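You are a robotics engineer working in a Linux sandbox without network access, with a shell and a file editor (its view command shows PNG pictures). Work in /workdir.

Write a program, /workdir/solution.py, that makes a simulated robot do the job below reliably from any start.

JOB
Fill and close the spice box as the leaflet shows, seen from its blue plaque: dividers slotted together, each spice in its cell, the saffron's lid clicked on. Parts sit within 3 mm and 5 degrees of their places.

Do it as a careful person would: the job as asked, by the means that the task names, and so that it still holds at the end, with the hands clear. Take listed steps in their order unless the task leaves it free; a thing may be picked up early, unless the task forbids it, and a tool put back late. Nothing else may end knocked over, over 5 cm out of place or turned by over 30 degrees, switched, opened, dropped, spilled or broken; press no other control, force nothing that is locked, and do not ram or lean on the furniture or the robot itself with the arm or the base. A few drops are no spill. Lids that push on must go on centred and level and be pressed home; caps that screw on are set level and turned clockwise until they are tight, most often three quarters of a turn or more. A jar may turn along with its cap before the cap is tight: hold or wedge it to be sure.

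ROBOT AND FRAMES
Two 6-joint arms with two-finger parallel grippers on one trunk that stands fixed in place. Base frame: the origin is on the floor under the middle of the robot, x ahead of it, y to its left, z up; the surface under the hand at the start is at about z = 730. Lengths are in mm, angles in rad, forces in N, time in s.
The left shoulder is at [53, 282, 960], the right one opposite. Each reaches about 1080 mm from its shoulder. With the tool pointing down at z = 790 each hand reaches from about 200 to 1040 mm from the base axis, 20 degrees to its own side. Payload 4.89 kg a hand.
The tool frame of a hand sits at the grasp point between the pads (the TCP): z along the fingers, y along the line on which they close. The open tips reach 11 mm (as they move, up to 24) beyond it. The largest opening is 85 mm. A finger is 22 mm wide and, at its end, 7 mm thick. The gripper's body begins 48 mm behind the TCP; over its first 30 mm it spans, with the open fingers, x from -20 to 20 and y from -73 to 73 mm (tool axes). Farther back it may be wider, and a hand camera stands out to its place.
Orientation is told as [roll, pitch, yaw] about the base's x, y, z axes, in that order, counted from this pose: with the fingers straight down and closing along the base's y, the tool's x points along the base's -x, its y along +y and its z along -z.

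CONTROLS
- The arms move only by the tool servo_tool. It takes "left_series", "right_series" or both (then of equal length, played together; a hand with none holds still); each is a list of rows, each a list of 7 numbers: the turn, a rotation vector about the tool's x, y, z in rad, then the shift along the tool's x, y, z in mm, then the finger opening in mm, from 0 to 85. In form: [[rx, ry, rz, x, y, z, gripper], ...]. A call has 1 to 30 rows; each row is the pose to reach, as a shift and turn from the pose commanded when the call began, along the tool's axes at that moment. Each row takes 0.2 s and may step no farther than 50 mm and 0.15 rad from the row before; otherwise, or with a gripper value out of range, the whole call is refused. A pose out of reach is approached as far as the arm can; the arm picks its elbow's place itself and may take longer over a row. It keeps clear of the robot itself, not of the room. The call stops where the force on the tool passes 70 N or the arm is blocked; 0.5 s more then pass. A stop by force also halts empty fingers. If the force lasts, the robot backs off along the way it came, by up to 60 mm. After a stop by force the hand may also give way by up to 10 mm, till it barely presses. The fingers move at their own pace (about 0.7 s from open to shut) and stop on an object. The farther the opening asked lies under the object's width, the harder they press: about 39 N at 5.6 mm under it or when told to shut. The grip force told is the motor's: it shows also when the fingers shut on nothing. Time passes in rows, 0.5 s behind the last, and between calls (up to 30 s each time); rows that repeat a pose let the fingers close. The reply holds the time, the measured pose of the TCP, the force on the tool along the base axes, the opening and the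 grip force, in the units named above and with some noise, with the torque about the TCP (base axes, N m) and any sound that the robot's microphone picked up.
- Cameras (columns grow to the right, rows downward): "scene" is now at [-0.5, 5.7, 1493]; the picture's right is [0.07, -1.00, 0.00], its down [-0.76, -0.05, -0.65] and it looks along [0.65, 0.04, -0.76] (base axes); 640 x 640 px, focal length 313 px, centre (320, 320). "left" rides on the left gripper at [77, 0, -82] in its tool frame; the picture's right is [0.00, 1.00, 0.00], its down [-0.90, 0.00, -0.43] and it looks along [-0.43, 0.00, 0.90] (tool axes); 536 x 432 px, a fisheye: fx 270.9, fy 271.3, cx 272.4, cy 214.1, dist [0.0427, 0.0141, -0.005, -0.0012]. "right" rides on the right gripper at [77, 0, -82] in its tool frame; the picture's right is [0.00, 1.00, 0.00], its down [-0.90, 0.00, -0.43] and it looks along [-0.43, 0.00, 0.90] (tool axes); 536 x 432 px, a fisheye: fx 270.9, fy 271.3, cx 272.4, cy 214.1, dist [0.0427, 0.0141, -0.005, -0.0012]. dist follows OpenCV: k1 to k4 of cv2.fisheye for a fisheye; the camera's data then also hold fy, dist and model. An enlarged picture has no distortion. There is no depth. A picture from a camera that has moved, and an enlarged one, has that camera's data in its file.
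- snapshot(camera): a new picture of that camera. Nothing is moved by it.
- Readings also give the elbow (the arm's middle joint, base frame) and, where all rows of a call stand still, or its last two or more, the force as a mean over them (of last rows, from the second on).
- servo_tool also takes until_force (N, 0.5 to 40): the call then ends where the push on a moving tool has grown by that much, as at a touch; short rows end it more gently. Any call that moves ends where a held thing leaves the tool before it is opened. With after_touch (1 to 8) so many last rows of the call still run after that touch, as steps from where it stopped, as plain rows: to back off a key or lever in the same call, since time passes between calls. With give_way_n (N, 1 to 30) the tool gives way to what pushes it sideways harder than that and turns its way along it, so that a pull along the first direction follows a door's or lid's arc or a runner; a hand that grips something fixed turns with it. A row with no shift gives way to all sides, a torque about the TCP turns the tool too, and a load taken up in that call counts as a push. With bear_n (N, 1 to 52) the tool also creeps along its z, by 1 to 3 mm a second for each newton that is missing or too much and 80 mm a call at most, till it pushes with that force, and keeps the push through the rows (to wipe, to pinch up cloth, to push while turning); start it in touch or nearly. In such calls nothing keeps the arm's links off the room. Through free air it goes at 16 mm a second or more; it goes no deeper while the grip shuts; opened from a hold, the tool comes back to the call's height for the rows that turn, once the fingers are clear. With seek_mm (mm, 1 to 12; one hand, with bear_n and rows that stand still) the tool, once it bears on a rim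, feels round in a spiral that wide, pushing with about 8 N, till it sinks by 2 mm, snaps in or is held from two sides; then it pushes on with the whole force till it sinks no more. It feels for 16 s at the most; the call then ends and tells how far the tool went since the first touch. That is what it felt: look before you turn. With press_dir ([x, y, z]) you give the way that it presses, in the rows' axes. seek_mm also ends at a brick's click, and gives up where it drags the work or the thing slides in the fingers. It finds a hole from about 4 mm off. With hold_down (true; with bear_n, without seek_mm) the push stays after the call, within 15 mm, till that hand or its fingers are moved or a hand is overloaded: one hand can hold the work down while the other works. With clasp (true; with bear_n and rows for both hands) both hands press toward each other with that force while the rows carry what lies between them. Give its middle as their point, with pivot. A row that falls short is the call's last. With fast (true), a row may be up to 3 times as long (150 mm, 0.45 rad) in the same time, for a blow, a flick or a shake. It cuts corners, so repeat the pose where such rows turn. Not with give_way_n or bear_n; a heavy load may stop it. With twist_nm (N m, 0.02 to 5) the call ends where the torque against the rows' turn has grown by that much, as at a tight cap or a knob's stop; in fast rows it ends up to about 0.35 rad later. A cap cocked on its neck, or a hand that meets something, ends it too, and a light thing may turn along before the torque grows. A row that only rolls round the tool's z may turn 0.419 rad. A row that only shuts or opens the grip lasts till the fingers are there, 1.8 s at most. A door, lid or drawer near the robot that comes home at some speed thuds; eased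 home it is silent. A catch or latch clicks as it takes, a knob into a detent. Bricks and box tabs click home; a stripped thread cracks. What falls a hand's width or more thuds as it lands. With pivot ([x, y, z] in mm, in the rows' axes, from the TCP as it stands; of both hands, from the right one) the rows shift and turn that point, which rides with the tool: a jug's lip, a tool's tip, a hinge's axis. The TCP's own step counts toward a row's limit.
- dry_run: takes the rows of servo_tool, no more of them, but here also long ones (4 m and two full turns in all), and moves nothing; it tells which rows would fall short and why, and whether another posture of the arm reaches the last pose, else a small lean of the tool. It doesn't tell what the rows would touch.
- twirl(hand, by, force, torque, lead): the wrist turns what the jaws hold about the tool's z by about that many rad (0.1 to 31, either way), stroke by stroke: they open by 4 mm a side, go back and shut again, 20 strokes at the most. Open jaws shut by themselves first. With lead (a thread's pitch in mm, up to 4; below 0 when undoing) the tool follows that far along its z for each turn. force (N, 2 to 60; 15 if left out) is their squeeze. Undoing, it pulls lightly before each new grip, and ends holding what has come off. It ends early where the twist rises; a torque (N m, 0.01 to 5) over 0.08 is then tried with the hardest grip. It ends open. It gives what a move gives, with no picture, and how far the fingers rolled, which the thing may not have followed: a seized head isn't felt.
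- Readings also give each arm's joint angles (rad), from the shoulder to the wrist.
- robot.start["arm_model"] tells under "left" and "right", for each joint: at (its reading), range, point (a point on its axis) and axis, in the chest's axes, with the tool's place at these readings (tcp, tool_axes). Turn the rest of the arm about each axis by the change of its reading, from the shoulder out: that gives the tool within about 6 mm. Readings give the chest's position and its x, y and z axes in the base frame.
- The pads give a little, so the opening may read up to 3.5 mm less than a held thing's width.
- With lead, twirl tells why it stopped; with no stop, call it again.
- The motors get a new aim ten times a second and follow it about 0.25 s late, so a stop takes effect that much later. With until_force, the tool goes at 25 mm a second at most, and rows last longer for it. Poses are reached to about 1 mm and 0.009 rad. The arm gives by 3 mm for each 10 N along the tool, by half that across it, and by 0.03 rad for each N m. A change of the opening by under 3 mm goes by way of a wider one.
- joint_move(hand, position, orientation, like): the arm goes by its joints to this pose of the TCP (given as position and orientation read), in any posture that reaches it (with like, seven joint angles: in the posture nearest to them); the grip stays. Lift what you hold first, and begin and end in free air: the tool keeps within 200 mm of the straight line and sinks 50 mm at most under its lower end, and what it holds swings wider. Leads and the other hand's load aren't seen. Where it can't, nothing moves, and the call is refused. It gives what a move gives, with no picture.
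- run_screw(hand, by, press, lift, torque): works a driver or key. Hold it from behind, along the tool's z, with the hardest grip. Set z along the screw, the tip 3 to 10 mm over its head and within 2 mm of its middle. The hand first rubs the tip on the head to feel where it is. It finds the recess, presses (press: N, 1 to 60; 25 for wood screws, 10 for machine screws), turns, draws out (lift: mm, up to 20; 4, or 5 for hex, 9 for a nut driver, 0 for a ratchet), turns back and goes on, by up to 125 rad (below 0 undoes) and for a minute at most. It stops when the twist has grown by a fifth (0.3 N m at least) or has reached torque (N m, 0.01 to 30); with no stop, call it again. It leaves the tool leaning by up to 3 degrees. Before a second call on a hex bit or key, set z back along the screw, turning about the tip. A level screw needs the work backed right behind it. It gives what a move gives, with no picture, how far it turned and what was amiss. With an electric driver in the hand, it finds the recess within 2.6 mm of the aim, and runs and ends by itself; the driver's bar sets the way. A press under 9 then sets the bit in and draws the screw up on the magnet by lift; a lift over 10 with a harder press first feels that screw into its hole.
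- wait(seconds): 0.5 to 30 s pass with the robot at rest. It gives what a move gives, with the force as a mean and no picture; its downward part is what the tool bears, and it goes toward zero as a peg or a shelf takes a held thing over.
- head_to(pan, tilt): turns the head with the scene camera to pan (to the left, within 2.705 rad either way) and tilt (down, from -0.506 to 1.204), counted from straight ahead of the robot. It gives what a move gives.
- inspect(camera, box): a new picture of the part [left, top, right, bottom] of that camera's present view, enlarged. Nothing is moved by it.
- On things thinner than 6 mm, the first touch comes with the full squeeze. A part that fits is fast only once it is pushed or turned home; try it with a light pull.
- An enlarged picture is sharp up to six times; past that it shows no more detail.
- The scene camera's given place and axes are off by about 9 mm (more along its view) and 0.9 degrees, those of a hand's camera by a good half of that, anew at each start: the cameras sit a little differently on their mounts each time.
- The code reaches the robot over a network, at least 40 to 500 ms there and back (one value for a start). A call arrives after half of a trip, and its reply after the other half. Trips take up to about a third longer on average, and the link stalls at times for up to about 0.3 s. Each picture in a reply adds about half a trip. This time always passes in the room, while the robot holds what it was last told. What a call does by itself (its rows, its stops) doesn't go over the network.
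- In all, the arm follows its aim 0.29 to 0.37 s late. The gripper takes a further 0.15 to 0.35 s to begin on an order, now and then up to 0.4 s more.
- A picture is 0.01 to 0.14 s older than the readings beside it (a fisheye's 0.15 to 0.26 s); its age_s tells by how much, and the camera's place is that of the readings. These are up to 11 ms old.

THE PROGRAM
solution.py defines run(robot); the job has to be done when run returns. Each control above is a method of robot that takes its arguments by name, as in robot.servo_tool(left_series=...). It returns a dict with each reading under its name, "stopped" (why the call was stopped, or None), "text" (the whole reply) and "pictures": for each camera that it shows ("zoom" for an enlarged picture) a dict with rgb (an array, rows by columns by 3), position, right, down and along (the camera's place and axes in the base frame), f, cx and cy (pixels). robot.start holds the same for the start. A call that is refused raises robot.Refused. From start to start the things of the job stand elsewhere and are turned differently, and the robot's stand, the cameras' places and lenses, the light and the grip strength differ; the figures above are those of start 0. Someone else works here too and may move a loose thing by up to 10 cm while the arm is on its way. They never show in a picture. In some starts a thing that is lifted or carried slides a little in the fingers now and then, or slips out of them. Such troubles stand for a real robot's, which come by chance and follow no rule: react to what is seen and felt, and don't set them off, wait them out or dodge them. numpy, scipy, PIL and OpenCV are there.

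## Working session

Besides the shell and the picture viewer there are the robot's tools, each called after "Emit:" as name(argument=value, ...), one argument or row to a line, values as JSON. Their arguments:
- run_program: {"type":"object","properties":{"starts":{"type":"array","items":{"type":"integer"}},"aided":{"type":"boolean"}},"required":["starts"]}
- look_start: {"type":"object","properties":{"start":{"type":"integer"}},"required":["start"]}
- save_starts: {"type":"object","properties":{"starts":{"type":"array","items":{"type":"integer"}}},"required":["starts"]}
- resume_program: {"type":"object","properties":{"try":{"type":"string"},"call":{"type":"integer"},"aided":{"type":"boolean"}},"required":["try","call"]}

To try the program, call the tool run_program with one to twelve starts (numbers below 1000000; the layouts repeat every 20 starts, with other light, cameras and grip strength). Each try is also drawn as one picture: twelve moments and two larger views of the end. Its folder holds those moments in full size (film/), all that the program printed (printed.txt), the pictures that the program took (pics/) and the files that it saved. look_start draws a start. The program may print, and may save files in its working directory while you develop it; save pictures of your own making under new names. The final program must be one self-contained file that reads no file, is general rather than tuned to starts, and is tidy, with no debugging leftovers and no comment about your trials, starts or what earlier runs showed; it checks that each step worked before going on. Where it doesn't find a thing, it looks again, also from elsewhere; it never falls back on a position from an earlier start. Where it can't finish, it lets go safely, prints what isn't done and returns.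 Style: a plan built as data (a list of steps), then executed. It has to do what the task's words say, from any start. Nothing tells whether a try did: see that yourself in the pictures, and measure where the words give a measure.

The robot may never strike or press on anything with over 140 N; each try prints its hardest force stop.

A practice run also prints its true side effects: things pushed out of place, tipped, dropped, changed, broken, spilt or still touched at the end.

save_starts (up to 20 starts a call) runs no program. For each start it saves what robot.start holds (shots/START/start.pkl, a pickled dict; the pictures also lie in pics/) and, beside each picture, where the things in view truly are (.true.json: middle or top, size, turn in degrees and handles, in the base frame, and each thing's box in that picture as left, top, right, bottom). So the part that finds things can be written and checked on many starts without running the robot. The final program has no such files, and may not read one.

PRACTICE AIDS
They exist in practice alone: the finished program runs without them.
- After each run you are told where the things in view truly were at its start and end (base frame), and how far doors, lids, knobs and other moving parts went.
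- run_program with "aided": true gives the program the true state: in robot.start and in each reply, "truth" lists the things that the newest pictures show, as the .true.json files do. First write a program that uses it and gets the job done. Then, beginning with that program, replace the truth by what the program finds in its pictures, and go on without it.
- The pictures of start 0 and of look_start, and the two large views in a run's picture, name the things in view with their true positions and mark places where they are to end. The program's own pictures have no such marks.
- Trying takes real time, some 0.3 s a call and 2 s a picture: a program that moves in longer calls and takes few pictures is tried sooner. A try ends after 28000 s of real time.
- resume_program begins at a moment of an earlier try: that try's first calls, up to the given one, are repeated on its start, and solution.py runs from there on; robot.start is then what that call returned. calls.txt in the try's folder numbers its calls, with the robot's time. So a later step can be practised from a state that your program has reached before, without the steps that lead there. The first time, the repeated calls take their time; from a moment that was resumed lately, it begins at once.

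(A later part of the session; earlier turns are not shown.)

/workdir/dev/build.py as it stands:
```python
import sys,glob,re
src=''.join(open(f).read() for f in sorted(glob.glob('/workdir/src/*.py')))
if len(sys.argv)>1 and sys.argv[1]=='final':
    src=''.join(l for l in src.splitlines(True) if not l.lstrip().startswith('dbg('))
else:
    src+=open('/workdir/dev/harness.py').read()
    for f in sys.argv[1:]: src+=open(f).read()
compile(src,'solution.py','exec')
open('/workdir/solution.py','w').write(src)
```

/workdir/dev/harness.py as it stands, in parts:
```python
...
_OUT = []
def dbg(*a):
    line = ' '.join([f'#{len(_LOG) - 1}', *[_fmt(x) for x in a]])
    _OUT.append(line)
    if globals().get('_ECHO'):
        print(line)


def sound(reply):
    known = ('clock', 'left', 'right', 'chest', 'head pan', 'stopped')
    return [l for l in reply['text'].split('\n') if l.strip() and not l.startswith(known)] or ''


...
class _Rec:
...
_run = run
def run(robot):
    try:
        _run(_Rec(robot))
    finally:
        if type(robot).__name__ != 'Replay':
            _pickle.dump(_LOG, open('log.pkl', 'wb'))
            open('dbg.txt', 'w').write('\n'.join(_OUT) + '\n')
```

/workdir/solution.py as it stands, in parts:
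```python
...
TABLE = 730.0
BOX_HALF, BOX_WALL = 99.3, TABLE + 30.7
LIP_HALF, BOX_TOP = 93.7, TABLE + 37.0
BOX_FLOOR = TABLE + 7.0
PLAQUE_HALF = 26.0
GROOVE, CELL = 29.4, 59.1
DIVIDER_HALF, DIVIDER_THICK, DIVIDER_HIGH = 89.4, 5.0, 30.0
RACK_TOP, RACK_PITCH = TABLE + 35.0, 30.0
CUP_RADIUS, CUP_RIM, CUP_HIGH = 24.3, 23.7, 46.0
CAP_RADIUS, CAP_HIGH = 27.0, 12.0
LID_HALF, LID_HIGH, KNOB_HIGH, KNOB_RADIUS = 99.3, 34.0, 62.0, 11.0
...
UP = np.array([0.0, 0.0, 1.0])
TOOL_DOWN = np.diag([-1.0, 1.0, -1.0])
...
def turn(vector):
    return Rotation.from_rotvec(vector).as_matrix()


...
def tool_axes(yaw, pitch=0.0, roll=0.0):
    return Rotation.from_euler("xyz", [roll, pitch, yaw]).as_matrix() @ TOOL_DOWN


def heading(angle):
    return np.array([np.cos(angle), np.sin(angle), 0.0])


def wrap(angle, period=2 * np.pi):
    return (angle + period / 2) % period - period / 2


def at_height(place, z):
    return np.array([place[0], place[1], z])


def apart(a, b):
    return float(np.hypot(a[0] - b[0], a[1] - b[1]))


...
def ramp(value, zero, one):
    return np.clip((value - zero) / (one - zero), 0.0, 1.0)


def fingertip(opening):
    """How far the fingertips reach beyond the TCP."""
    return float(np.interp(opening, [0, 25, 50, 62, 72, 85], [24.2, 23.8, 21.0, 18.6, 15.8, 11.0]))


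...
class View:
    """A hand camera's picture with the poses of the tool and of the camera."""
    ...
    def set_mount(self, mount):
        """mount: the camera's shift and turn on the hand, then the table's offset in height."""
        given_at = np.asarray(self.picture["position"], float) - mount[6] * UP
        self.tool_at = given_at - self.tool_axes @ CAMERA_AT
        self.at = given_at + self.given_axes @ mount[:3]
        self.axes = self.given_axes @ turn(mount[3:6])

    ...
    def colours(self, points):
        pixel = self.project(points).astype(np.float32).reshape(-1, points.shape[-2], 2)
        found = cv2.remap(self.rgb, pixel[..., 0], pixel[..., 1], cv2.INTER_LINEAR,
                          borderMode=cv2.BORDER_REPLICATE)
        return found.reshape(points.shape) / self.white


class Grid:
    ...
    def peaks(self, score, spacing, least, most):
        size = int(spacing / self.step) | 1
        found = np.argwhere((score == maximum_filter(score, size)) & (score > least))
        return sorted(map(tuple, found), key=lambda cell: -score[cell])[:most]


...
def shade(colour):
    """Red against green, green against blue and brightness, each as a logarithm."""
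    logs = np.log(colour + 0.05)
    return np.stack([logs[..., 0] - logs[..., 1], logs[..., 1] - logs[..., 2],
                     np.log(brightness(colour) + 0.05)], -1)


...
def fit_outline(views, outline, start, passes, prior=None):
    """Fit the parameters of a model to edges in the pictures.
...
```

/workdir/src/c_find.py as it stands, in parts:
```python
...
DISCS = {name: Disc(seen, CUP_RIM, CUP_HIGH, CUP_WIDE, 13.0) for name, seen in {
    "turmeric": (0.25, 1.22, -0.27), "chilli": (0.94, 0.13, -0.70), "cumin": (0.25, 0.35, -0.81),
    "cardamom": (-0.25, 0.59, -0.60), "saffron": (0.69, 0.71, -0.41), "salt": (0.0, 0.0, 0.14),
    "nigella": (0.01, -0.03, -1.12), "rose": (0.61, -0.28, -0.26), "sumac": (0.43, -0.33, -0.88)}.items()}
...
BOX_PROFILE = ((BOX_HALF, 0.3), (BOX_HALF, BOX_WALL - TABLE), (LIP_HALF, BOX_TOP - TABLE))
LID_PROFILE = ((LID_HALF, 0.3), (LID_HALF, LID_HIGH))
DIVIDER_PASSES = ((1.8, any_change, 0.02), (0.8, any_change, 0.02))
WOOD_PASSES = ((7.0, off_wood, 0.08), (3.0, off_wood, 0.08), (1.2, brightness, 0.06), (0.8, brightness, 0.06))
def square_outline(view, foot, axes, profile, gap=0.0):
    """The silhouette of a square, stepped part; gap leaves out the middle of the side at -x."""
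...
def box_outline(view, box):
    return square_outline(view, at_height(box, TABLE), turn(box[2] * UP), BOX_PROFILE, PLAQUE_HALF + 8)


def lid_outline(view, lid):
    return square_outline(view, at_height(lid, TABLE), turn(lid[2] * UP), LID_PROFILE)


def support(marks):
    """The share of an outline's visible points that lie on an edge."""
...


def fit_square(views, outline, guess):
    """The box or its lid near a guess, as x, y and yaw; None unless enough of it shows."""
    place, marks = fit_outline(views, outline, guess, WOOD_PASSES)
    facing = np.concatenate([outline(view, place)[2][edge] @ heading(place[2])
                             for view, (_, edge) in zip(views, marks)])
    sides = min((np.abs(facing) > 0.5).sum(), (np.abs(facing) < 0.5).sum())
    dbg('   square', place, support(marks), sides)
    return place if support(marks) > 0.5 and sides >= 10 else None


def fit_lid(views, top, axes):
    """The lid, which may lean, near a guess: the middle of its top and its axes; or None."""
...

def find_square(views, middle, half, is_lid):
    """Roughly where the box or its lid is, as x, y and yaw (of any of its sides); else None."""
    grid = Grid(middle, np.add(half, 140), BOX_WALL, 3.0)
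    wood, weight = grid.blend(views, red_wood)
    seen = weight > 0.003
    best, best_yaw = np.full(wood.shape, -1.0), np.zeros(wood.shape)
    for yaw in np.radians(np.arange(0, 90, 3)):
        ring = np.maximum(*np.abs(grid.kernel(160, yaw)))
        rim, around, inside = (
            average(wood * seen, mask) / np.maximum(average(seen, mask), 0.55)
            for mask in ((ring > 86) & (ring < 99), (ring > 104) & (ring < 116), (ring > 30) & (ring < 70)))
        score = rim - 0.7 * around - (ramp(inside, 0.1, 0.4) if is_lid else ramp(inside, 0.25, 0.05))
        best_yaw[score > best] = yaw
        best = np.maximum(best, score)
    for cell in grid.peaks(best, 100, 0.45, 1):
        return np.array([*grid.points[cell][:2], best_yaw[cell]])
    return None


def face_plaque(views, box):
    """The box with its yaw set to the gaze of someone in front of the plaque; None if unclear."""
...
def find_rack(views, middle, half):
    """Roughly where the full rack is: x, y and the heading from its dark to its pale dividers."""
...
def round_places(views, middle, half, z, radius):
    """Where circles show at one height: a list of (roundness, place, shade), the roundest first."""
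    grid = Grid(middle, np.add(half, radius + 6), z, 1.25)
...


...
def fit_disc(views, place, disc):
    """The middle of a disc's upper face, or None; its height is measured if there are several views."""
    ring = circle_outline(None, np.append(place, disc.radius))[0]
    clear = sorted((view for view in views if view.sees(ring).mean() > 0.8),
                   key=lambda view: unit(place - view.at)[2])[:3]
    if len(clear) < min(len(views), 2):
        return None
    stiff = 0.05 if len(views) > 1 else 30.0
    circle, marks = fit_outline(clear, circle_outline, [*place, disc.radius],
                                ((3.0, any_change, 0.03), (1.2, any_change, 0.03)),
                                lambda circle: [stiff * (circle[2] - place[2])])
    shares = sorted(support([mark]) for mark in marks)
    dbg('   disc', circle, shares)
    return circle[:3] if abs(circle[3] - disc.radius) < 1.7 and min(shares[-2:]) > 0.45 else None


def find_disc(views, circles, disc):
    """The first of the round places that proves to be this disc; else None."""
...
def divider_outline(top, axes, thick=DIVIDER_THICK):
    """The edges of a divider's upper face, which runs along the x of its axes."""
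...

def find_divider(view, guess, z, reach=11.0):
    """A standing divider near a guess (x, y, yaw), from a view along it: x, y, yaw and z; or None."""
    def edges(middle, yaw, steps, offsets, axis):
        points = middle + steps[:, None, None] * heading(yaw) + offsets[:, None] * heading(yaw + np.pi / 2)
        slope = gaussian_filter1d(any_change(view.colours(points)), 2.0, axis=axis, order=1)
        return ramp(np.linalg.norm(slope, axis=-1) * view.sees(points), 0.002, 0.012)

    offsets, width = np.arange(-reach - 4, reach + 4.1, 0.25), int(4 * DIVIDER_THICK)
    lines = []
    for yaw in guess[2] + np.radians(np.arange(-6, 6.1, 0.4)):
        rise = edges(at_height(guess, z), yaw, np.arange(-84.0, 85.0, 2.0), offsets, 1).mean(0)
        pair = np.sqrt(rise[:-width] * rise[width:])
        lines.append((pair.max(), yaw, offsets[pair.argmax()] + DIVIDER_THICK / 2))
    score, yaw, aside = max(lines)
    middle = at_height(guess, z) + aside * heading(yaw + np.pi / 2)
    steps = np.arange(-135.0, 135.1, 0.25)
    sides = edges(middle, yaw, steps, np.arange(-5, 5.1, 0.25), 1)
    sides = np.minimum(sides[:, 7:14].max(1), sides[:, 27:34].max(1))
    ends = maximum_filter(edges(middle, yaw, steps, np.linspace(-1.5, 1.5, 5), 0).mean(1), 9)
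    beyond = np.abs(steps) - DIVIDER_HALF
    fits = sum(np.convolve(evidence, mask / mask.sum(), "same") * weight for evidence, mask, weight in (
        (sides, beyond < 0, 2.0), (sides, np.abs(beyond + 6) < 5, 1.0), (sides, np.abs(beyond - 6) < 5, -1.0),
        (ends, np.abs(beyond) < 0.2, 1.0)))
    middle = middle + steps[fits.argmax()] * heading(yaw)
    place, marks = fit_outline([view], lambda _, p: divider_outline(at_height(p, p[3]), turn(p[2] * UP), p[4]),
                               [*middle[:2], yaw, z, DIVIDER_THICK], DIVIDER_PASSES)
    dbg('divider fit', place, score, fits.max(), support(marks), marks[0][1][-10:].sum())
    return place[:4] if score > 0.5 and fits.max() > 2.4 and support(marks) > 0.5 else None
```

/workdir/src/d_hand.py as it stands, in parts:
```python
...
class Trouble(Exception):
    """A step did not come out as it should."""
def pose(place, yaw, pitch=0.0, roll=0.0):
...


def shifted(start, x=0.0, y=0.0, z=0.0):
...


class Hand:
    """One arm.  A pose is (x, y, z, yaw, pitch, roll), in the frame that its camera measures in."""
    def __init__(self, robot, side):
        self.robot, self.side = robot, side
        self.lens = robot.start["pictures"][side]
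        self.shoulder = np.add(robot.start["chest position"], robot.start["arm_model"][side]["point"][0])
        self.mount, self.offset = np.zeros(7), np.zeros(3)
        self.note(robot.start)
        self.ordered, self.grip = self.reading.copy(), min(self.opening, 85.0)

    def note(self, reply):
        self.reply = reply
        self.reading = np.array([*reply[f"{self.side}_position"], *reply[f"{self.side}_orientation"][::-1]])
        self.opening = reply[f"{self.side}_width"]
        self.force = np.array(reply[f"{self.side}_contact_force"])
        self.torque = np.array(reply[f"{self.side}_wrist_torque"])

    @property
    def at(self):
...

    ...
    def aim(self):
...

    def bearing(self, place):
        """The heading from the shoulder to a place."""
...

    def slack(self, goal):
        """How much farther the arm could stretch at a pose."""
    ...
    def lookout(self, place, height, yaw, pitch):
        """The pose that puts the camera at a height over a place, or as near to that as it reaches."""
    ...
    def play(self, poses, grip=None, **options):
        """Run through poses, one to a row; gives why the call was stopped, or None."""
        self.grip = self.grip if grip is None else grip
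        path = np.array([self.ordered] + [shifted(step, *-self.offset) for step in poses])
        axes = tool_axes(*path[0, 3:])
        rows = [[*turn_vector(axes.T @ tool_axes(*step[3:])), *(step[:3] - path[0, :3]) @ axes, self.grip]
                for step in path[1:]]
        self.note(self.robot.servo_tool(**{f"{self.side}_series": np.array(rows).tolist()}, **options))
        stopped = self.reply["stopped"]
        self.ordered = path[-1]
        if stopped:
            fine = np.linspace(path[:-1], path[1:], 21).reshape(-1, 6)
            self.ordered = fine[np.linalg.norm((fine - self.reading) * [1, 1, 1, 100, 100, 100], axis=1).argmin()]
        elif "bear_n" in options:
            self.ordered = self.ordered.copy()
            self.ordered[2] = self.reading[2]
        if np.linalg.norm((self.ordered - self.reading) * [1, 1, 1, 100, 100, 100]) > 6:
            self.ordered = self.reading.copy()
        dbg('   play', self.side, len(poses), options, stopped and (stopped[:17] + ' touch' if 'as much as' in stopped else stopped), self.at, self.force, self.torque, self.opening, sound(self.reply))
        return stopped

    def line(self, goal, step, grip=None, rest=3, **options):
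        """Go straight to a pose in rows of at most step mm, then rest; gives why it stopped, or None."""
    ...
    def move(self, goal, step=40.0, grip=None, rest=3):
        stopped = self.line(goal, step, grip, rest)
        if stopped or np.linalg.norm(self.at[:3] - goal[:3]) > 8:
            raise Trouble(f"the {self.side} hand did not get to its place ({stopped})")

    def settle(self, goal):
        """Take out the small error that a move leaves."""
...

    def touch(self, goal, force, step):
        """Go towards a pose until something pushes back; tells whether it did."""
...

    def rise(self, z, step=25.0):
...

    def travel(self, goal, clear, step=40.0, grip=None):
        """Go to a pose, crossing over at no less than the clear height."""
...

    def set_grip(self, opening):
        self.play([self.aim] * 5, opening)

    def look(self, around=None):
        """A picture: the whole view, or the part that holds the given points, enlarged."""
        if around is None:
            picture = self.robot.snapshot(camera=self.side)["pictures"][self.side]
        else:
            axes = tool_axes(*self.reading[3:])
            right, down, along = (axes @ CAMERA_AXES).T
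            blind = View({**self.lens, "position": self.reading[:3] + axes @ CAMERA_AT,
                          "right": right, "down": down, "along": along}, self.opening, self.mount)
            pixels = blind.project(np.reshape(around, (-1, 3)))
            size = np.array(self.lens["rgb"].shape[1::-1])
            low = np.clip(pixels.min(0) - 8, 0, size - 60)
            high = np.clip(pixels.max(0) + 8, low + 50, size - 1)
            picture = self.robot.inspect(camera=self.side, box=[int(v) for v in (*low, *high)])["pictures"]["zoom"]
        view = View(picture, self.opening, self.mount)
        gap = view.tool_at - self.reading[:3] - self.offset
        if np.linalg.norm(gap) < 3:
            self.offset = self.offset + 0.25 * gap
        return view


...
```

```bash
cd /workdir && python3 - <<'E'
import re
p='src/d_hand.py';s=open(p).read()
s=s.replace('''        self.mount, self.offset = np.zeros(7), np.zeros(3)
        self.note(robot.start)''','''        self.mount, self.offset = np.zeros(7), np.zeros(3)
        self.white, self.held_width, self.sounds = None, 0.0, []
        self.note(robot.start)''')
s=s.replace('''        self.force = np.array(reply[f"{self.side}_contact_force"])
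        self.torque = np.array(reply[f"{self.side}_wrist_torque"])
''','''        self.sounds.append(str(reply.get("heard")))
''')
s=s.replace('''        if np.linalg.norm((self.ordered - self.reading) * [1, 1, 1, 100, 100, 100]) > 6:
            self.ordered = self.reading.copy()
''','''        slipped = "left the tool" in (stopped or "") or self.opening < self.held_width / 2
        if slipped or np.linalg.norm((self.ordered - self.reading) * [1, 1, 1, 100, 100, 100]) > 6:
            self.ordered = self.reading.copy()
''')
s=s.replace('''self.at, self.force, self.torque, self.opening, sound(self.reply))
        return stopped
''','''self.at, np.array(self.reply[self.side + '_contact_force']), self.opening, sound(self.reply))
        if slipped:
            self.held_width = 0.0
            raise Trouble("the part slipped out of the fingers")
        return stopped
''')
s=s.replace('''        stopped = self.line(goal, step, grip, rest)
        if stopped or np.linalg.norm(self.at[:3] - goal[:3]) > 8:
            raise Trouble(f"the {self.side} hand did not get to its place ({stopped})")
''','''        """Go through free air to a pose."""
        for _ in range(2):
            stopped = self.line(goal, step, grip, rest)
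            if not stopped and np.linalg.norm(self.at[:3] - goal[:3]) < 8:
                return
            if stopped or np.linalg.norm(self.reply[f"{self.side}_contact_force"]) > 12:
                break
        raise Trouble(f"the {self.side} hand did not get to its place ({stopped})")
''')
s=s.replace('''        self.play([self.aim] * 5, opening)
''','''        self.held_width = 0.0
        self.play([self.aim] * 5, opening)

    def grasp(self, width):
        """Shut the fingers on a part of this width."""
        self.set_grip(0.0)
        if abs(self.opening - width) > min(3.5, width / 2):
            raise Trouble(f"the fingers shut to {self.opening:.0f} mm, not {width:.0f} mm")
        self.held_width = self.opening

    def release(self):
        self.set_grip(min(self.opening + 11.0, 85.0))

    def feel(self, top, force):
        """Press on a spot from above with the shut fingertips; gives its height."""
        over = pose(top + (fingertip(0.0) + 16) * UP, self.aim[3])
        self.travel(over, over[2], 20)
        self.set_grip(0.0)
        met = self.touch(shifted(over, z=-23), 3, 1)
        height = self.at[2] - fingertip(0.0)
        if met and force > 3 and height < top[2] + 4:
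            self.touch(shifted(self.aim, z=-4 - 0.3 * force), force - 3, 1)
            height = self.at[2] - fingertip(0.0)
        self.rise(over[2])
        return height
''')
s=s.replace('''        view = View(picture, self.opening, self.mount)
''','''        view = View(picture, self.opening, self.mount, None if around is None else self.white)
        self.white = view.white
''')
open(p,'w').write(s)

p='src/c_find.py';s=open(p).read()
s=s.replace('''def find_square(views, middle, half, is_lid):
    """Roughly where the box or its lid is, as x, y and yaw (of any of its sides); else None."""''','''def find_square(views, middle, half, is_lid):
    """Roughly where the box or its glass lid is, as x, y and yaw (of any of its sides); else None."""''')
s=s.replace('''    for cell in grid.peaks(best, 100, 0.45, 1):
        return np.array([*grid.points[cell][:2], best_yaw[cell]])''','''    within = (np.abs(grid.points[..., :2] - middle[:2]) <= half).all(-1)
    for cell in grid.peaks(best * within, 100, 0.45, 1):
        dbg('   find_square', is_lid, grid.points[cell], best[cell])
        return np.array([*grid.points[cell][:2], best_yaw[cell]])''')
s=s.replace('''        score = rim - 0.7 * around - (ramp(inside, 0.1, 0.4) if is_lid else ramp(inside, 0.25, 0.05))
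''','''        score = rim - 0.7 * around
        if np.max(half) > 2 * BOX_HALF / np.sqrt(2):
            score -= ramp(inside, 0.1, 0.4) if is_lid else ramp(inside, 0.25, 0.05)
''')
s=s.replace("min(shares[-2:]) > 0.45","min(shares[-2:]) > 0.55")
s=s.replace('''def lid_outline(view, lid):
    return square_outline(view, at_height(lid, TABLE), turn(lid[2] * UP), LID_PROFILE)


''','')
s=s.replace('''def fit_square(views, outline, guess):
    """The box or its lid near a guess, as x, y and yaw; None unless enough of it shows."""
    place, marks = fit_outline(views, outline, guess, WOOD_PASSES)
    facing = np.concatenate([outline(view, place)[2][edge] @ heading(place[2])
                             for view, (_, edge) in zip(views, marks)])
''','''def fit_box(view, guess):
    """The box near a guess, as x, y and yaw; None unless enough of it shows."""
    place, marks = fit_outline([view], box_outline, guess, WOOD_PASSES)
    facing = box_outline(view, place)[2][marks[0][1]] @ heading(place[2])
''')
s=s.replace('''def find_divider(view, guess, z, reach=11.0):
    """A standing divider near a guess (x, y, yaw), from a view along it: x, y, yaw and z; or None."""
''','''def find_divider(view, guess, is_pale, reach=11.0):
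    """A standing divider's top near a guess, both as x, y, z and yaw, from a view along it; or None."""
''')
s=s.replace("for yaw in guess[2] + np.radians","for yaw in guess[3] + np.radians")
s=s.replace("edges(at_height(guess, z), yaw,","edges(guess[:3], yaw,")
s=s.replace("middle = at_height(guess, z) + aside","middle = guess[:3] + aside")
s=s[:s.index("    place, marks = fit_outline([view], lambda _, p: divider_outline")]+'''    place, marks = fit_outline([view], lambda _, top: divider_outline(top[:3], turn(top[3] * UP), top[4]),
                               [*middle, yaw, DIVIDER_THICK], DIVIDER_PASSES)
    light = shade(np.median(view.colours(divider_outline(place[:3], turn(place[3] * UP), 0.0)[0]), 0))[2]
    dbg('   divider fit', place, score, fits.max(), support(marks), light)
    clear = score > 0.5 and fits.max() > 2.4 and support(marks) > 0.5
    return place[:4] if clear and (light > -0.57) == is_pale else None


'''
open(p,'w').write(s)
E
cat > src/e_job.py <<'E'
# ---------------------------------------------------------------- knowing where things are

CLEAR = TABLE + 130.0
PARKED = {"left": pose((470, 470, 1060), 0.0), "right": pose((470, -450, 1060), 0.0)}
SURVEY_HEIGHT, SURVEY_LIMIT = TABLE + 400.0, 790.0
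SURVEY_SHIFTS = ((0, 0), (-50, 70), (-25, -70), (60, 30), (-90, -30))  # other standpoints for each try
SPICE_SPOTS = {
    "left": ((360, 130), (510, 180), (650, 130), (780, 170)),
    "right": ((350, -80), (500, -50), (650, -80), (780, -50), (770, -300), (600, -330), (430, -300))}
CALIBRATION_VIEWS = (  # the camera's shift ahead and its height over the box, the tool's yaw and pitch
    (0, 260, 0.0, 0.3), (0, 230, 1.45, 0.3), (0, 300, 0.7, 0.0), (-130, 250, 0.0, -0.2),
    (0, 190, -0.6, 0.2), (0, 230, -1.45, 0.3))
MOUNT_SPREAD = np.array([6, 6, 6, 0.012, 0.012, 0.012, 3])


class Job:
    """The two hands and all that is known about the parts."""

    def __init__(self, robot):
        self.left, self.right = Hand(robot, "left"), Hand(robot, "right")
        self.busy = self.right
        self.attempt = 0
        self.box = self.rack = None  # x, y and yaw
        self.places = {}  # for each part, where the middle of its top last was: x, y, z and yaw
        self.taken = None  # the name of the part in hand, and the pose in which it was gripped

    def use(self, hand):
        if hand is not self.busy:
            park(self.busy)
        self.busy = hand
        return hand

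    def in_box(self, ahead, left, z):
        """A place in the box, as told from its plaque."""
        return at_height(self.box, z) + turn(self.box[2] * UP) @ [ahead, left, 0.0]

    def room_at(self, point, name):
        """How far a point is from whatever stands around the named part."""
        def from_block(middle, yaw, half):
            local = ((point - at_height(middle, 0.0)) @ turn(yaw * UP))[:2]
            return np.linalg.norm(np.maximum(np.abs(local) - half, 0.0))

        place, lid = self.places[name], self.places["lid"]
        gaps = [apart(point, other) - CUP_WIDE / 2 for key, other in self.places.items()
                if key.split()[0] in (*DISCS, "unknown") and apart(other, place) > 30]
        gaps += [from_block(lid, lid[3], LID_HALF), from_block(self.rack, self.rack[2], (65, DIVIDER_HALF))]
        if from_block(self.box, self.box[2], BOX_HALF) > 0 or apart(place, self.box) > BOX_HALF + 10:
            gaps.append(from_block(self.box, self.box[2], BOX_HALF))
        return min(gaps)


def needed(found, what):
    if found is None:
        raise Trouble(f"{what} is not to be seen")
    return found


def park(hand):
    hand.travel(PARKED[hand.side], TABLE + 250, grip=85.0)


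def look_from(hand, place, height, yaw=0.0, pitch=0.1):
    hand.travel(hand.lookout(place, height, yaw, pitch), CLEAR, grip=None if hand.held_width else 85.0)
    return hand.look()


def scan(job, hand, spots):
    """Pictures from high over some spots."""
    views = []
    for spot in np.add(spots, SURVEY_SHIFTS[job.attempt]):
        spot[0] = min(spot[0], SURVEY_LIMIT)
        pitch = np.interp(spot[0], [400, SURVEY_LIMIT], [0.2, 0.0])
        views.append(look_from(job.use(hand), spot, SURVEY_HEIGHT, 0.0, pitch))
    return views


def find_box(job):
    views = scan(job, job.left, ((450, 120), (640, 120)))
    job.box = needed(find_square(views, (600, 90), (300, 250), False), "the box")


def calibrate(job, side):
    """Find how a camera sits on its hand, from several views of the box, and find the plaque."""
    hand = job.use(getattr(job, side))
    if job.attempt:
        job.box = needed(find_square(scan(job, hand, [job.box[:2]]), job.box, 250, False), "the box")
    views = [look_from(hand, job.box + [ahead, 0, 0], BOX_WALL + height, yaw, pitch)
             for ahead, height, yaw, pitch in CALIBRATION_VIEWS]
    box = needed(find_square(views[:1], job.box, 120, False), "the box")

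    def fit(start, gap, passes, weight):
        def outline(view, values):
            view.set_mount(values[3:])
            return square_outline(view, at_height(values, TABLE), turn(values[2] * UP), BOX_PROFILE, gap)

        return fit_outline(views, outline, start, passes, lambda values: weight * values[3:] / MOUNT_SPREAD)

    values, _ = fit([*box, *hand.mount], 0.0, ((15.0, off_wood, 0.08),) + WOOD_PASSES[:2], 1.0)
    values[:3] = needed(face_plaque(views, values[:3]), "the blue plaque")
    values, marks = fit(values, PLAQUE_HALF + 8, WOOD_PASSES[2:], 0.3)
    dbg('calibrate', hand.side, values, [round(support([m]), 2) for m in marks])
    if min(support([mark]) for mark in marks) < 0.55:
        raise Trouble("the views of the box do not agree")
    hand.offset = hand.offset + (hand.mount[6] - values[9]) * UP
    job.box, hand.mount = values[:3], values[3:]


def find_rack_and_lid(job):
    views = scan(job, job.left, ((450, 300), (620, 300), (780, 300)))
    job.rack = needed(find_rack(views, (570, 340), (220, 200)), "the rack")
    x, y, yaw = needed(find_square(views, (820, 330), (250, 250), True), "the lid")
    job.places["lid"] = np.array([x, y, TABLE + LID_HIGH, yaw])
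    dbg('survey', job.rack, job.places['lid'])


def note_discs(job, views, names, middle, half, lifts=(0.0,)):
    """Seek cups or the cap in a region, standing so much higher than the table, and note where they are."""
    circles = {}
    for name in names:
        disc = DISCS[name]
        for lift in lifts:
            kind = (TABLE + disc.high + lift, disc.radius)
            if kind not in circles:
                circles[kind] = round_places(views, middle, half, *kind)
            top = find_disc(views, circles[kind], disc)
            if top is not None:
                job.places[name] = np.append(top, 0.0)
                break
        else:
            job.places.pop(name, None)
        dbg('noted', name, job.places.get(name))


def find_spices(job, names=tuple(DISCS)):
    """Look over the whole table; what is missed here is sought again when its turn comes."""
    hands = sorted((job.left, job.right), key=lambda hand: hand is not job.busy)
    views = [view for hand in hands for view in scan(job, hand, SPICE_SPOTS[hand.side])]
    note_discs(job, views, names, (640, -70), (450, 430))


def seek_disc(job, name):
    """Look for a cup or the cap around its last place, where it may also stand on something, then all over."""
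    if name in job.places:
        last = job.places[name][:2]
        hand = job.left if last[1] > 0 else job.right
        middle = np.array([min(last[0], SURVEY_LIMIT - 50), last[1]])
        views = scan(job, hand, middle + [(-90, 0), (-20, 90), (50, 0), (-20, -90)])
        lifts = (0.0, BOX_FLOOR - TABLE, BOX_TOP - TABLE, CUP_HIGH, BOX_FLOOR - TABLE + CUP_HIGH - 8)
        note_discs(job, views, [name], last, 200, lifts)
    if name not in job.places:
        find_spices(job, [name])
    return needed(job.places.get(name), f"the {name}")


def sight_disc(view, guess, disc, reach):
    """A cup or the cap within reach of a guess, from one view; or None."""
    circles = round_places([view], guess, reach, guess[2], disc.radius)
    top = find_disc([view], circles, disc)
    return at_height(top, guess[2]) if top is not None and apart(top, guess) < reach else None


def sight_box(job, hand):
    """Measure the box anew, from higher up if it is not where it was; tells whether it still is there."""
    box = fit_box(hand.look(), job.box)
    stayed = box is not None and apart(box, job.box) < 6
    if not stayed:
        views = scan(job, hand, job.box[:2] + [(-90, 0), (0, 0)])
        rough = needed(find_square(views, job.box, 130, False), "the box")
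        box = needed(fit_box(views[1], needed(face_plaque(views, rough), "the blue plaque")), "the box")
        for place in job.places.values():
            if apart(place, job.box) < BOX_HALF:
                shift = turn((box[2] - job.box[2]) * UP) @ (place[:3] - at_height(job.box, 0.0))
                place[:] = [*(at_height(box, 0.0) + shift), place[3] + box[2] - job.box[2]]
    job.box = box
    return stayed


# ---------------------------------------------------------------- moving the parts

def take(job, name, goal, width, part, axes):
    """Lower the open fingers over a part and grip it; gives its place and axes in the tool's frame."""
    hand = job.busy
    hand.settle(pose(at_height(goal, hand.aim[2]), *goal[3:]))
    if hand.touch(pose(at_height(hand.aim, goal[2]), *hand.aim[3:]), 4, 4) and hand.at[2] > goal[2] + 2.5:
        raise Trouble("the fingers met something")
    hand.grasp(width)
    job.taken = name, hand.aim
    tool = tool_axes(*hand.at[3:])
    dbg('held', name, (part - hand.at[:3]) @ tool)
    return (part - hand.at[:3]) @ tool * [1, 0, 1], tool.T @ axes


def tool_for(held, place, yaw):
    """The tool's pose that brings a held part level to a place and a yaw."""
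    tool = turn(yaw * UP) @ held[1].T
    roll, pitch, own_yaw = Rotation.from_matrix(tool @ TOOL_DOWN).as_euler("xyz")
    return pose(place - tool @ held[0], yaw + wrap(own_yaw - yaw), pitch, roll)


def hover(job, goal, z):
    """Bring the part in hand over its goal, which follows the box; measures the box from there."""
    hand = job.busy
    for _ in range(3):
        hand.travel(pose(at_height(goal(), z), *goal()[3:]), z, 25)
        if sight_box(job, hand):
            return goal()
    raise Trouble("the box does not stay in one place")


def carry(hand, goal):
    """Move sideways and turn only at the nearer end of the way, clear of what stands at the back."""
    corner = max(hand.aim, goal, key=lambda end: end[0]).copy()
    corner[0] = min(hand.aim[0], goal[0])
    hand.move(corner, 25, rest=0)
    hand.move(goal, 25)


def work_in(hand, goal, free, slack, size, swing=0.0):
    """Lower a held part to within slack of its goal, wiggling it by size where it catches.

    It meets nothing down to free mm over the goal, unless it has slid down in the fingers.
    """
    start = shifted(goal, z=free + 10)
    hand.move(start, 10)
    hand.settle(start)
    base = hand.aim

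    def down(z, force, step):
        return hand.aim[2] > goal[2] + z and hand.touch(pose(at_height(base, goal[2] + z), *base[3:]), force, step)

    caught = np.inf
    for attempt in range(6):
        if goal[2] + slack < hand.at[2] < caught - 2:
            down(free - 4, 3, 1) or down(6, 4, 2) or down(-6, 4, 1)
        caught = hand.at[2]
        dbg('depth', hand.at[2] - goal[2], 'off', hand.at - goal)
        if caught < goal[2] + slack:
            return
        level = pose(at_height(base, hand.aim[2]), *base[3:])
        radius = size * (1 + 0.5 * attempt)
        rows = [level + [*(radius * heading(k * np.pi / 3))[:2], 0, swing * np.sin(k * 0.7), 0, 0] for k in range(12)]
        hand.play(rows + [level] * 2, bear_n=3)
    raise Trouble("it does not go in")


def leave(job, top, yaw=0.0):
    """Let go of the part in hand, which stands at this place now."""
    job.busy.release()
    job.places[job.taken[0]] = np.array([*top, yaw])
    job.taken = None


def let_go(job):
    """After trouble: put back what is still held, open the fingers and lift them clear."""
    hand, taken, job.taken = job.busy, job.taken, None
    if taken and hand.held_width:
        origin = taken[1]
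        try:
            hand.rise(origin[2] + 70)
            carry(hand, shifted(origin, z=70))
            work_in(hand, origin, 30, 8, 0.8)
        except Trouble as trouble:
            print(f"  putting it back: {trouble}")
    if taken and apart(hand.at, taken[1]) > 5:
        job.places[taken[0]][[0, 1, 3]] = hand.at[[0, 1, 3]]
    hand.release()
    hand.rise(CLEAR + 20)


# ---------------------------------------------------------------- the steps

def sight_divider(job, hand, name, slot):
    """The top of a divider, where it was last let go or else in its slot of the rack."""
    in_rack = [*(at_height(job.rack, RACK_TOP) + (slot - 1.5) * RACK_PITCH * heading(job.rack[2])),
               job.rack[2] + np.pi / 2]
    for top in [job.places[name]] * (name in job.places) + [np.array(in_rack)]:
        for height in (TABLE + 150, TABLE + 130):
            top[3] = wrap(top[3], np.pi)
            hand.travel(pose(at_height(top, height), top[3]), CLEAR, grip=40.0)
            hand.look()
            top = find_divider(hand.look(top[:3] + np.outer([-125, 125], heading(top[3]))), top, slot > 1)
            if top is None:
                break
        else:
            return top
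    raise Trouble(f"the {name} is not to be seen")


def fit_divider(job, slot, side):
    """The dark dividers (slots 0 and 1 of the rack) run along the plaque's side, the pale ones across."""
    hand, name = job.use(job.left), f"divider {slot + 1}"
    top = job.places[name] = sight_divider(job, hand, name, slot)
    grip = pose(top[:3] + 4 * UP, top[3])
    hand.move(shifted(grip, z=30), grip=18.0)
    held = take(job, name, grip, DIVIDER_THICK, top[:3], turn(top[3] * UP))
    hand.rise(TABLE + 110, 15)
    middle = (side * GROOVE, 0.0) if slot < 2 else (0.0, side * GROOVE)
    quarter = np.pi / 2 if slot < 2 else 0.0
    half_turn = wrap(job.box[2] + quarter, np.pi) - job.box[2]
    goal = hover(job, lambda: tool_for(held, job.in_box(*middle, BOX_TOP), job.box[2] + half_turn), TABLE + 110)
    work_in(hand, goal, DIVIDER_HIGH, 11, 0.6, 0.006)
    leave(job, job.in_box(*middle, BOX_TOP), job.box[2] + half_turn)
    height = hand.feel(job.places[name][:3], 7)
    dbg('CHECK divider', height - BOX_TOP)
    if abs(height - BOX_TOP) > 2.5:
        raise Trouble(f"its top is {height - BOX_TOP:.0f} mm over the box's")


def choose_grip(job, name, target):
    """The hand for a cup or the cap, its yaw there and over the box, and the lean that it needs to reach."""
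    place, options = job.places[name][:3], []
    spread = 45 if place[2] > BOX_TOP else 62
    for yaw in np.arange(-1.5, 1.51, 0.1):
        fingers = place + np.outer([-spread, -30, 30, spread], heading(yaw + np.pi / 2))
        room = min([job.room_at(finger, name) for finger in fingers] + [24])
        for hand in (job.left, job.right):
            for lean in (0.0, -0.1, -0.2, -0.3):
                ends = [end for end in wrap(job.box[2] + np.pi / 4 + np.arange(4) * np.pi / 2)
                        if abs(end - hand.bearing(target)) < 1.7
                        and hand.slack(pose(at_height(target, CLEAR), end, lean)) > 15]
                if ends and hand.slack(pose(at_height(place, CLEAR), yaw, lean)) > 15:
                    merit = room + 60 * lean - 3 * abs(yaw) + 3 * (hand is job.busy)
                    options.append((merit, hand, yaw, min(ends, key=lambda end: abs(end - yaw)), lean))
                    break
    if not options:
        raise Trouble(f"the {name} is out of reach")
    return max(options, key=lambda option: option[0])[1:]


def pick_disc(job, name, target):
    """Grip and lift a cup or the cap; gives how it is held, and the yaw that puts the fingers between cells."""
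    disc = DISCS[name]
    for again in range(3):
        guess = (seek_disc(job, name) if again or name not in job.places else job.places[name])[:3]
        hand, yaw, _, lean = choose_grip(job, name, target)
        view = look_from(job.use(hand), guess - 60 * heading(yaw), TABLE + 290, yaw, lean)
        top = sight_disc(view, guess, disc, 9)
        if top is not None:
            break
    else:
        raise Trouble(f"the {name} is not to be seen")
    around = round_places([view], top, 100, TABLE + CUP_HIGH, CUP_RIM)
    strangers = {f"unknown {k}": np.append(place, 0.0) for k, (score, place, _) in enumerate(around) if score > 0.5}
    job.places.update(strangers)
    hand, yaw, end, lean = choose_grip(job, name, target)
    for key in strangers:
        del job.places[key]
    dbg('pick', name, top, hand.side, yaw, end, lean)
    job.use(hand).travel(pose(at_height(top, max(top[2], TABLE + CUP_HIGH) + 54), yaw, lean), CLEAR, grip=85.0)
    top = needed(sight_disc(hand.look(), top, disc, 9), f"the {name}")
    grip = pose(top - disc.depth * UP - fingertip(disc.wide) * tool_axes(yaw, lean)[:, 2], yaw, lean)
    hand.move(shifted(grip, z=max(TABLE + CUP_HIGH - top[2], 0.0) + disc.depth + 8), 20, grip=disc.wide + 12)
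    held = take(job, name, grip, disc.wide, top, turn(yaw * UP))
    hand.rise(max(CLEAR - CUP_HIGH + disc.high, hand.aim[2] + 45), 15)
    return held, end - job.box[2]


def cell_top(job, cell):
    return job.in_box(cell[0] * CELL, cell[1] * CELL, BOX_FLOOR + CUP_HIGH)


def fit_cup(job, name, cell):
    held, yaw = pick_disc(job, name, cell_top(job, cell))
    hand = job.busy
    goal = hover(job, lambda: tool_for(held, cell_top(job, cell), wrap(job.box[2] + yaw)), CLEAR)
    work_in(hand, goal, CUP_HIGH, 12, 1.5)
    leave(job, cell_top(job, cell))
    hand.rise(CLEAR)
    hand.set_grip(85.0)
    sight_box(job, hand)
    top = needed(sight_disc(hand.look(), cell_top(job, cell), DISCS[name], 9), f"the {name} in its cell")
    dbg('CHECK cup', top - cell_top(job, cell))
    if apart(top, cell_top(job, cell)) > 2.8:
        job.places[name][:3] = top
        raise Trouble("it is not in the middle of its cell")


def sight_saffron(job, hand, yaw, lean):
    """The top of the cup in the middle cell, from a camera straight over it."""
    cup = cell_top(job, (0, 0))
    hand.travel(pose(at_height(cup, CLEAR) + 60 * heading(yaw), yaw, lean), CLEAR, 25)
    return sight_disc(hand.look(), cup, DISCS["saffron"], 9)


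def fit_cap(job):
    held, yaw = pick_disc(job, "cap", cell_top(job, (0, 0)))
    hand = job.busy
    goal = hover(job, lambda: tool_for(held, cell_top(job, (0, 0)), wrap(job.box[2] + yaw)), CLEAR - 20)
    top = needed(sight_saffron(job, hand, *goal[3:5]), "the saffron in its cell") + CAP_OVER * UP
    goal = tool_for(held, top, goal[3])
    hand.move(shifted(goal, z=45), 20)
    job.left.sounds, job.right.sounds = [], []
    work_in(hand, goal, CAP_HIGH - CAP_OVER, 6.8, 1.0)
    hand.touch(shifted(hand.aim, z=-8), 12, 1)
    leave(job, top)
    hand.rise(CLEAR - 20)
    if hand.slack(pose(at_height(top, CLEAR), hand.aim[3])) < 15:
        hand = job.use(job.left)
    hand.travel(pose(at_height(top, CLEAR - 20), wrap(goal[3], np.pi)), CLEAR - 20, grip=85.0)
    top = needed(sight_disc(hand.look(), top, DISCS["cap"], 6), "the cap on the saffron")
    height = hand.feel(top, 20)
    clicked = any("snap" in sound for sound in job.left.sounds + job.right.sounds)
    dbg('CHECK cap', height - top[2], clicked)
    if abs(height - top[2]) > (3.5 if clicked else 1.8):
        raise Trouble("it has not clicked on")


def check_cells(job):
    """See that each cup is still in its cell, and put back any that is not."""
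    hand = job.use(job.left)
    look_from(hand, job.box, BOX_WALL + 210, 0.0, 0.25)
    if not sight_box(job, hand):
        look_from(hand, job.box, BOX_WALL + 210, 0.0, 0.25)
    view = hand.look()
    for name, cell in CELLS.items():
        name, top = ("cap", cell_top(job, cell) + CAP_OVER * UP) if name == "saffron" else (name, cell_top(job, cell))
        seen = sight_disc(view, top, DISCS[name], 6)
        dbg('CHECK cell', name, None if seen is None else (seen - top) @ turn(job.box[2] * UP))


def sight_lid(job, hand):
    """The middle of the lid's top and its yaw."""
    last = job.places["lid"]
    views = [look_from(hand, last[:3] - [back, 0, 0], last[2] + height, 0.0, pitch)
             for back, height, pitch in ((70, 290, 0.0), (30, 220, 0.1))]
    seen = fit_lid(views, last[:3], turn(last[3] * UP))
    if seen is None:
        x, y, yaw = needed(find_square(views, last, 130, True), "the lid")
        job.places["lid"] = np.array([x, y, TABLE + LID_HIGH, yaw])
        seen = needed(fit_lid(views, job.places["lid"][:3], turn(yaw * UP)), "the lid")
    return np.array([*seen[0], wrap(np.arctan2(seen[1][1, 0], seen[1][0, 0]), np.pi / 2)])


def close_box(job):
    hand = job.use(job.left)
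    if apart(job.places["lid"], job.box) > LID_HALF:
        look_from(hand, job.box, BOX_WALL + 210, 0.0, 0.25)
        sight_box(job, hand)
    top = job.places["lid"] = sight_lid(job, hand)
    grip = pose(top[:3] + (KNOB_HIGH - LID_HIGH + 4) * UP, top[3])
    hand.travel(shifted(grip, z=30), max(CLEAR, grip[2] + 30), grip=48.0)
    held = take(job, "lid", grip, KNOB_WIDE, top[:3], turn(top[3] * UP))
    high = max(hand.aim[2] + 20, TABLE + 138)
    hand.rise(high, 15)
    closed, yaw = at_height(job.box, BOX_WALL + LID_HIGH), wrap(job.box[2], np.pi / 2)
    carry(hand, pose(at_height(closed, high), yaw))
    tool = tool_axes(*hand.at[3:])
    place, axes = needed(fit_lid([hand.look()], hand.at[:3] + tool @ held[0], tool @ held[1]), "the lid in hand")
    held = (place - hand.at[:3]) @ tool, tool.T @ axes
    work_in(hand, tool_for(held, closed, yaw), BOX_TOP - BOX_WALL, 1.8, 1.0, 0.006)
    leave(job, closed, yaw)
    knob = closed + (KNOB_HIGH - LID_HIGH) * UP
    height = hand.feel(knob, 8)
    seen = job.places["lid"] = sight_lid(job, hand)
    dbg('CHECK lid', height - knob[2], seen - [*closed, yaw])
    if abs(height - knob[2]) > 2.0:
        raise Trouble("it does not sit down on the box")


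# ---------------------------------------------------------------- the plan

CELLS = {  # in the leaflet's order; each cell is told from the plaque as (ahead, left)
    "sumac": (1, -1), "rose": (1, 0), "nigella": (1, 1),
    "salt": (0, -1), "saffron": (0, 0), "cardamom": (0, 1),
    "cumin": (-1, -1), "chilli": (-1, 0), "turmeric": (-1, 1)}

Step = namedtuple("Step", "name action arguments", defaults=[()])
PLAN = [
    Step("find the box", find_box),
    Step("align the right camera", calibrate, ["right"]),
    Step("align the left camera", calibrate, ["left"]),
    Step("find the rack and the lid", find_rack_and_lid),
    Step("fit the far dark divider", fit_divider, [0, 1]),
    Step("fit the near dark divider", fit_divider, [1, -1]),
    Step("fit the left pale divider", fit_divider, [2, 1]),
    Step("fit the right pale divider", fit_divider, [3, -1]),
    Step("find the spices", find_spices),
    *(Step(f"put the {name} in its cell", fit_cup, [name, cell]) for name, cell in CELLS.items()),
    Step("click the saffron's lid on", fit_cap),
    Step("check the cells", check_cells),
    Step("close the box", close_box),
]


def carry_out(job, step, refused):
    """Try a step until it has worked; tells whether it has."""
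    for job.attempt in range(len(SURVEY_SHIFTS)):
        dbg('STEP', step.name, job.attempt)
        try:
            step.action(job, *step.arguments)
            return True
        except (Trouble, refused) as trouble:
            print(f"{step.name}: {trouble}")
            dbg('TROUBLE', trouble)
        try:
            let_go(job)
        except (Trouble, refused) as trouble:
            print(f"  letting go: {trouble}")
    return False


def run(robot):
    job = Job(robot)
    steps = list(PLAN)
    while steps and carry_out(job, steps[0], robot.Refused):
        steps.pop(0)
    try:
        park(job.busy)
    except (Trouble, robot.Refused) as trouble:
        print(f"parking: {trouble}")
    print("Not done: " + "; ".join(step.name for step in steps) if steps else "The box is filled and closed.")
E
python3 - <<'E'
p='/workdir/dev/harness.py';s=open(p).read()
s=s.replace('''        _run(_Rec(robot))
    finally:''','''        _run(_Rec(robot))
    except Exception as e:
        import traceback
        _OUT.append('CRASH ' + traceback.format_exc())
        print('CRASH', repr(e))
    finally:''')
open(p,'w').write(s)
E
python3 dev/build.py && python3 -m pyflakes solution.py 2>&1 | head
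```

```text
python3.13: No module named pyflakes
```

```bash
cd /workdir && python3 - <<'E'
p='src/e_job.py';s=open(p).read()
a=s.index('    def room_at');b=s.index('def needed')
s=s[:a]+'''    def room_at(self, point, place, strangers):
        """How far a point is from whatever stands around the part at a place."""
        def from_block(middle, yaw, half):
            local = ((point - at_height(middle, 0.0)) @ turn(yaw * UP))[:2]
            return np.linalg.norm(np.maximum(np.abs(local) - half, 0.0))

        lid, discs = self.places["lid"], [self.places[name] for name in DISCS if name in self.places]
        gaps = [apart(point, other) - CUP_WIDE / 2 for other in discs + strangers if apart(other, place) > 30]
        gaps += [from_block(lid, lid[3], LID_HALF), from_block(self.rack, self.rack[2], (65, DIVIDER_HALF))]
        if apart(place, self.box) > BOX_HALF:
            gaps.append(from_block(self.box, self.box[2], BOX_HALF))
        return min(gaps)


'''+s[b:]
s=s.replace('def choose_grip(job, name, target):','def choose_grip(job, name, target, strangers):')
s=s.replace('job.room_at(finger, name)','job.room_at(finger, place, strangers)')
s=s.replace('hand, yaw, _, lean = choose_grip(job, name, target)','hand, yaw, _, lean = choose_grip(job, name, target, [])')
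a=s.index('    strangers = {f"unknown');b=s.index("    dbg('pick'")
s=s[:a]+'''    hand, yaw, end, lean = choose_grip(job, name, target, [place for score, place, _ in around if score > 0.5])
'''+s[b:]
s=s.replace('''    top = needed(sight_disc(hand.look(), top, disc, 9), f"the {name}")
''','''    top = job.places[name][:3] = needed(sight_disc(hand.look(), top, disc, 9), f"the {name}")
''')
s=s.replace("if goal[2] + slack < hand.at[2] < caught - 2:","if hand.at[2] < caught - 2:")
s=s.replace('''    hand.travel(pose(at_height(cup, CLEAR) + 60 * heading(yaw), yaw, lean), CLEAR, 25)
    return sight_disc(hand.look(), cup, DISCS["saffron"], 9)''','''    view = look_from(hand, cup - 15 * heading(yaw), CLEAR + 85, yaw, lean)
    return sight_disc(view, cup, DISCS["saffron"], 9)''')
s=s.replace('(300, 250), False)','(300, 250), glass=False)').replace('job.box, 250, False)','job.box, 250, glass=False)')
s=s.replace('job.box, 120, False)','job.box, 120)').replace('job.box, 130, False)','job.box, 130)')
s=s.replace('(250, 250), True)','250, glass=True)').replace('last, 130, True)','last, 130, glass=True)')
open(p,'w').write(s)
p='src/c_find.py';s=open(p).read()
s=s.replace('''def find_square(views, middle, half, is_lid):
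    """Roughly where the box or its glass lid is, as x, y and yaw (of any of its sides); else None."""''','''def find_square(views, middle, half, glass=None):
    """Roughly where a wooden frame is, as x, y and yaw (of any of its sides); else None.

    glass tells the lid, through which the table shows, from the empty box.
    """''')
s=s.replace('''        if np.max(half) > 2 * BOX_HALF / np.sqrt(2):
            score -= ramp(inside, 0.1, 0.4) if is_lid else''','''        if glass is not None:
            score -= ramp(inside, 0.1, 0.4) if glass else''').replace("'   find_square', is_lid","'   find_square', glass")
open(p,'w').write(s)
E
python3 dev/build.py
```

```text
(no output)
```

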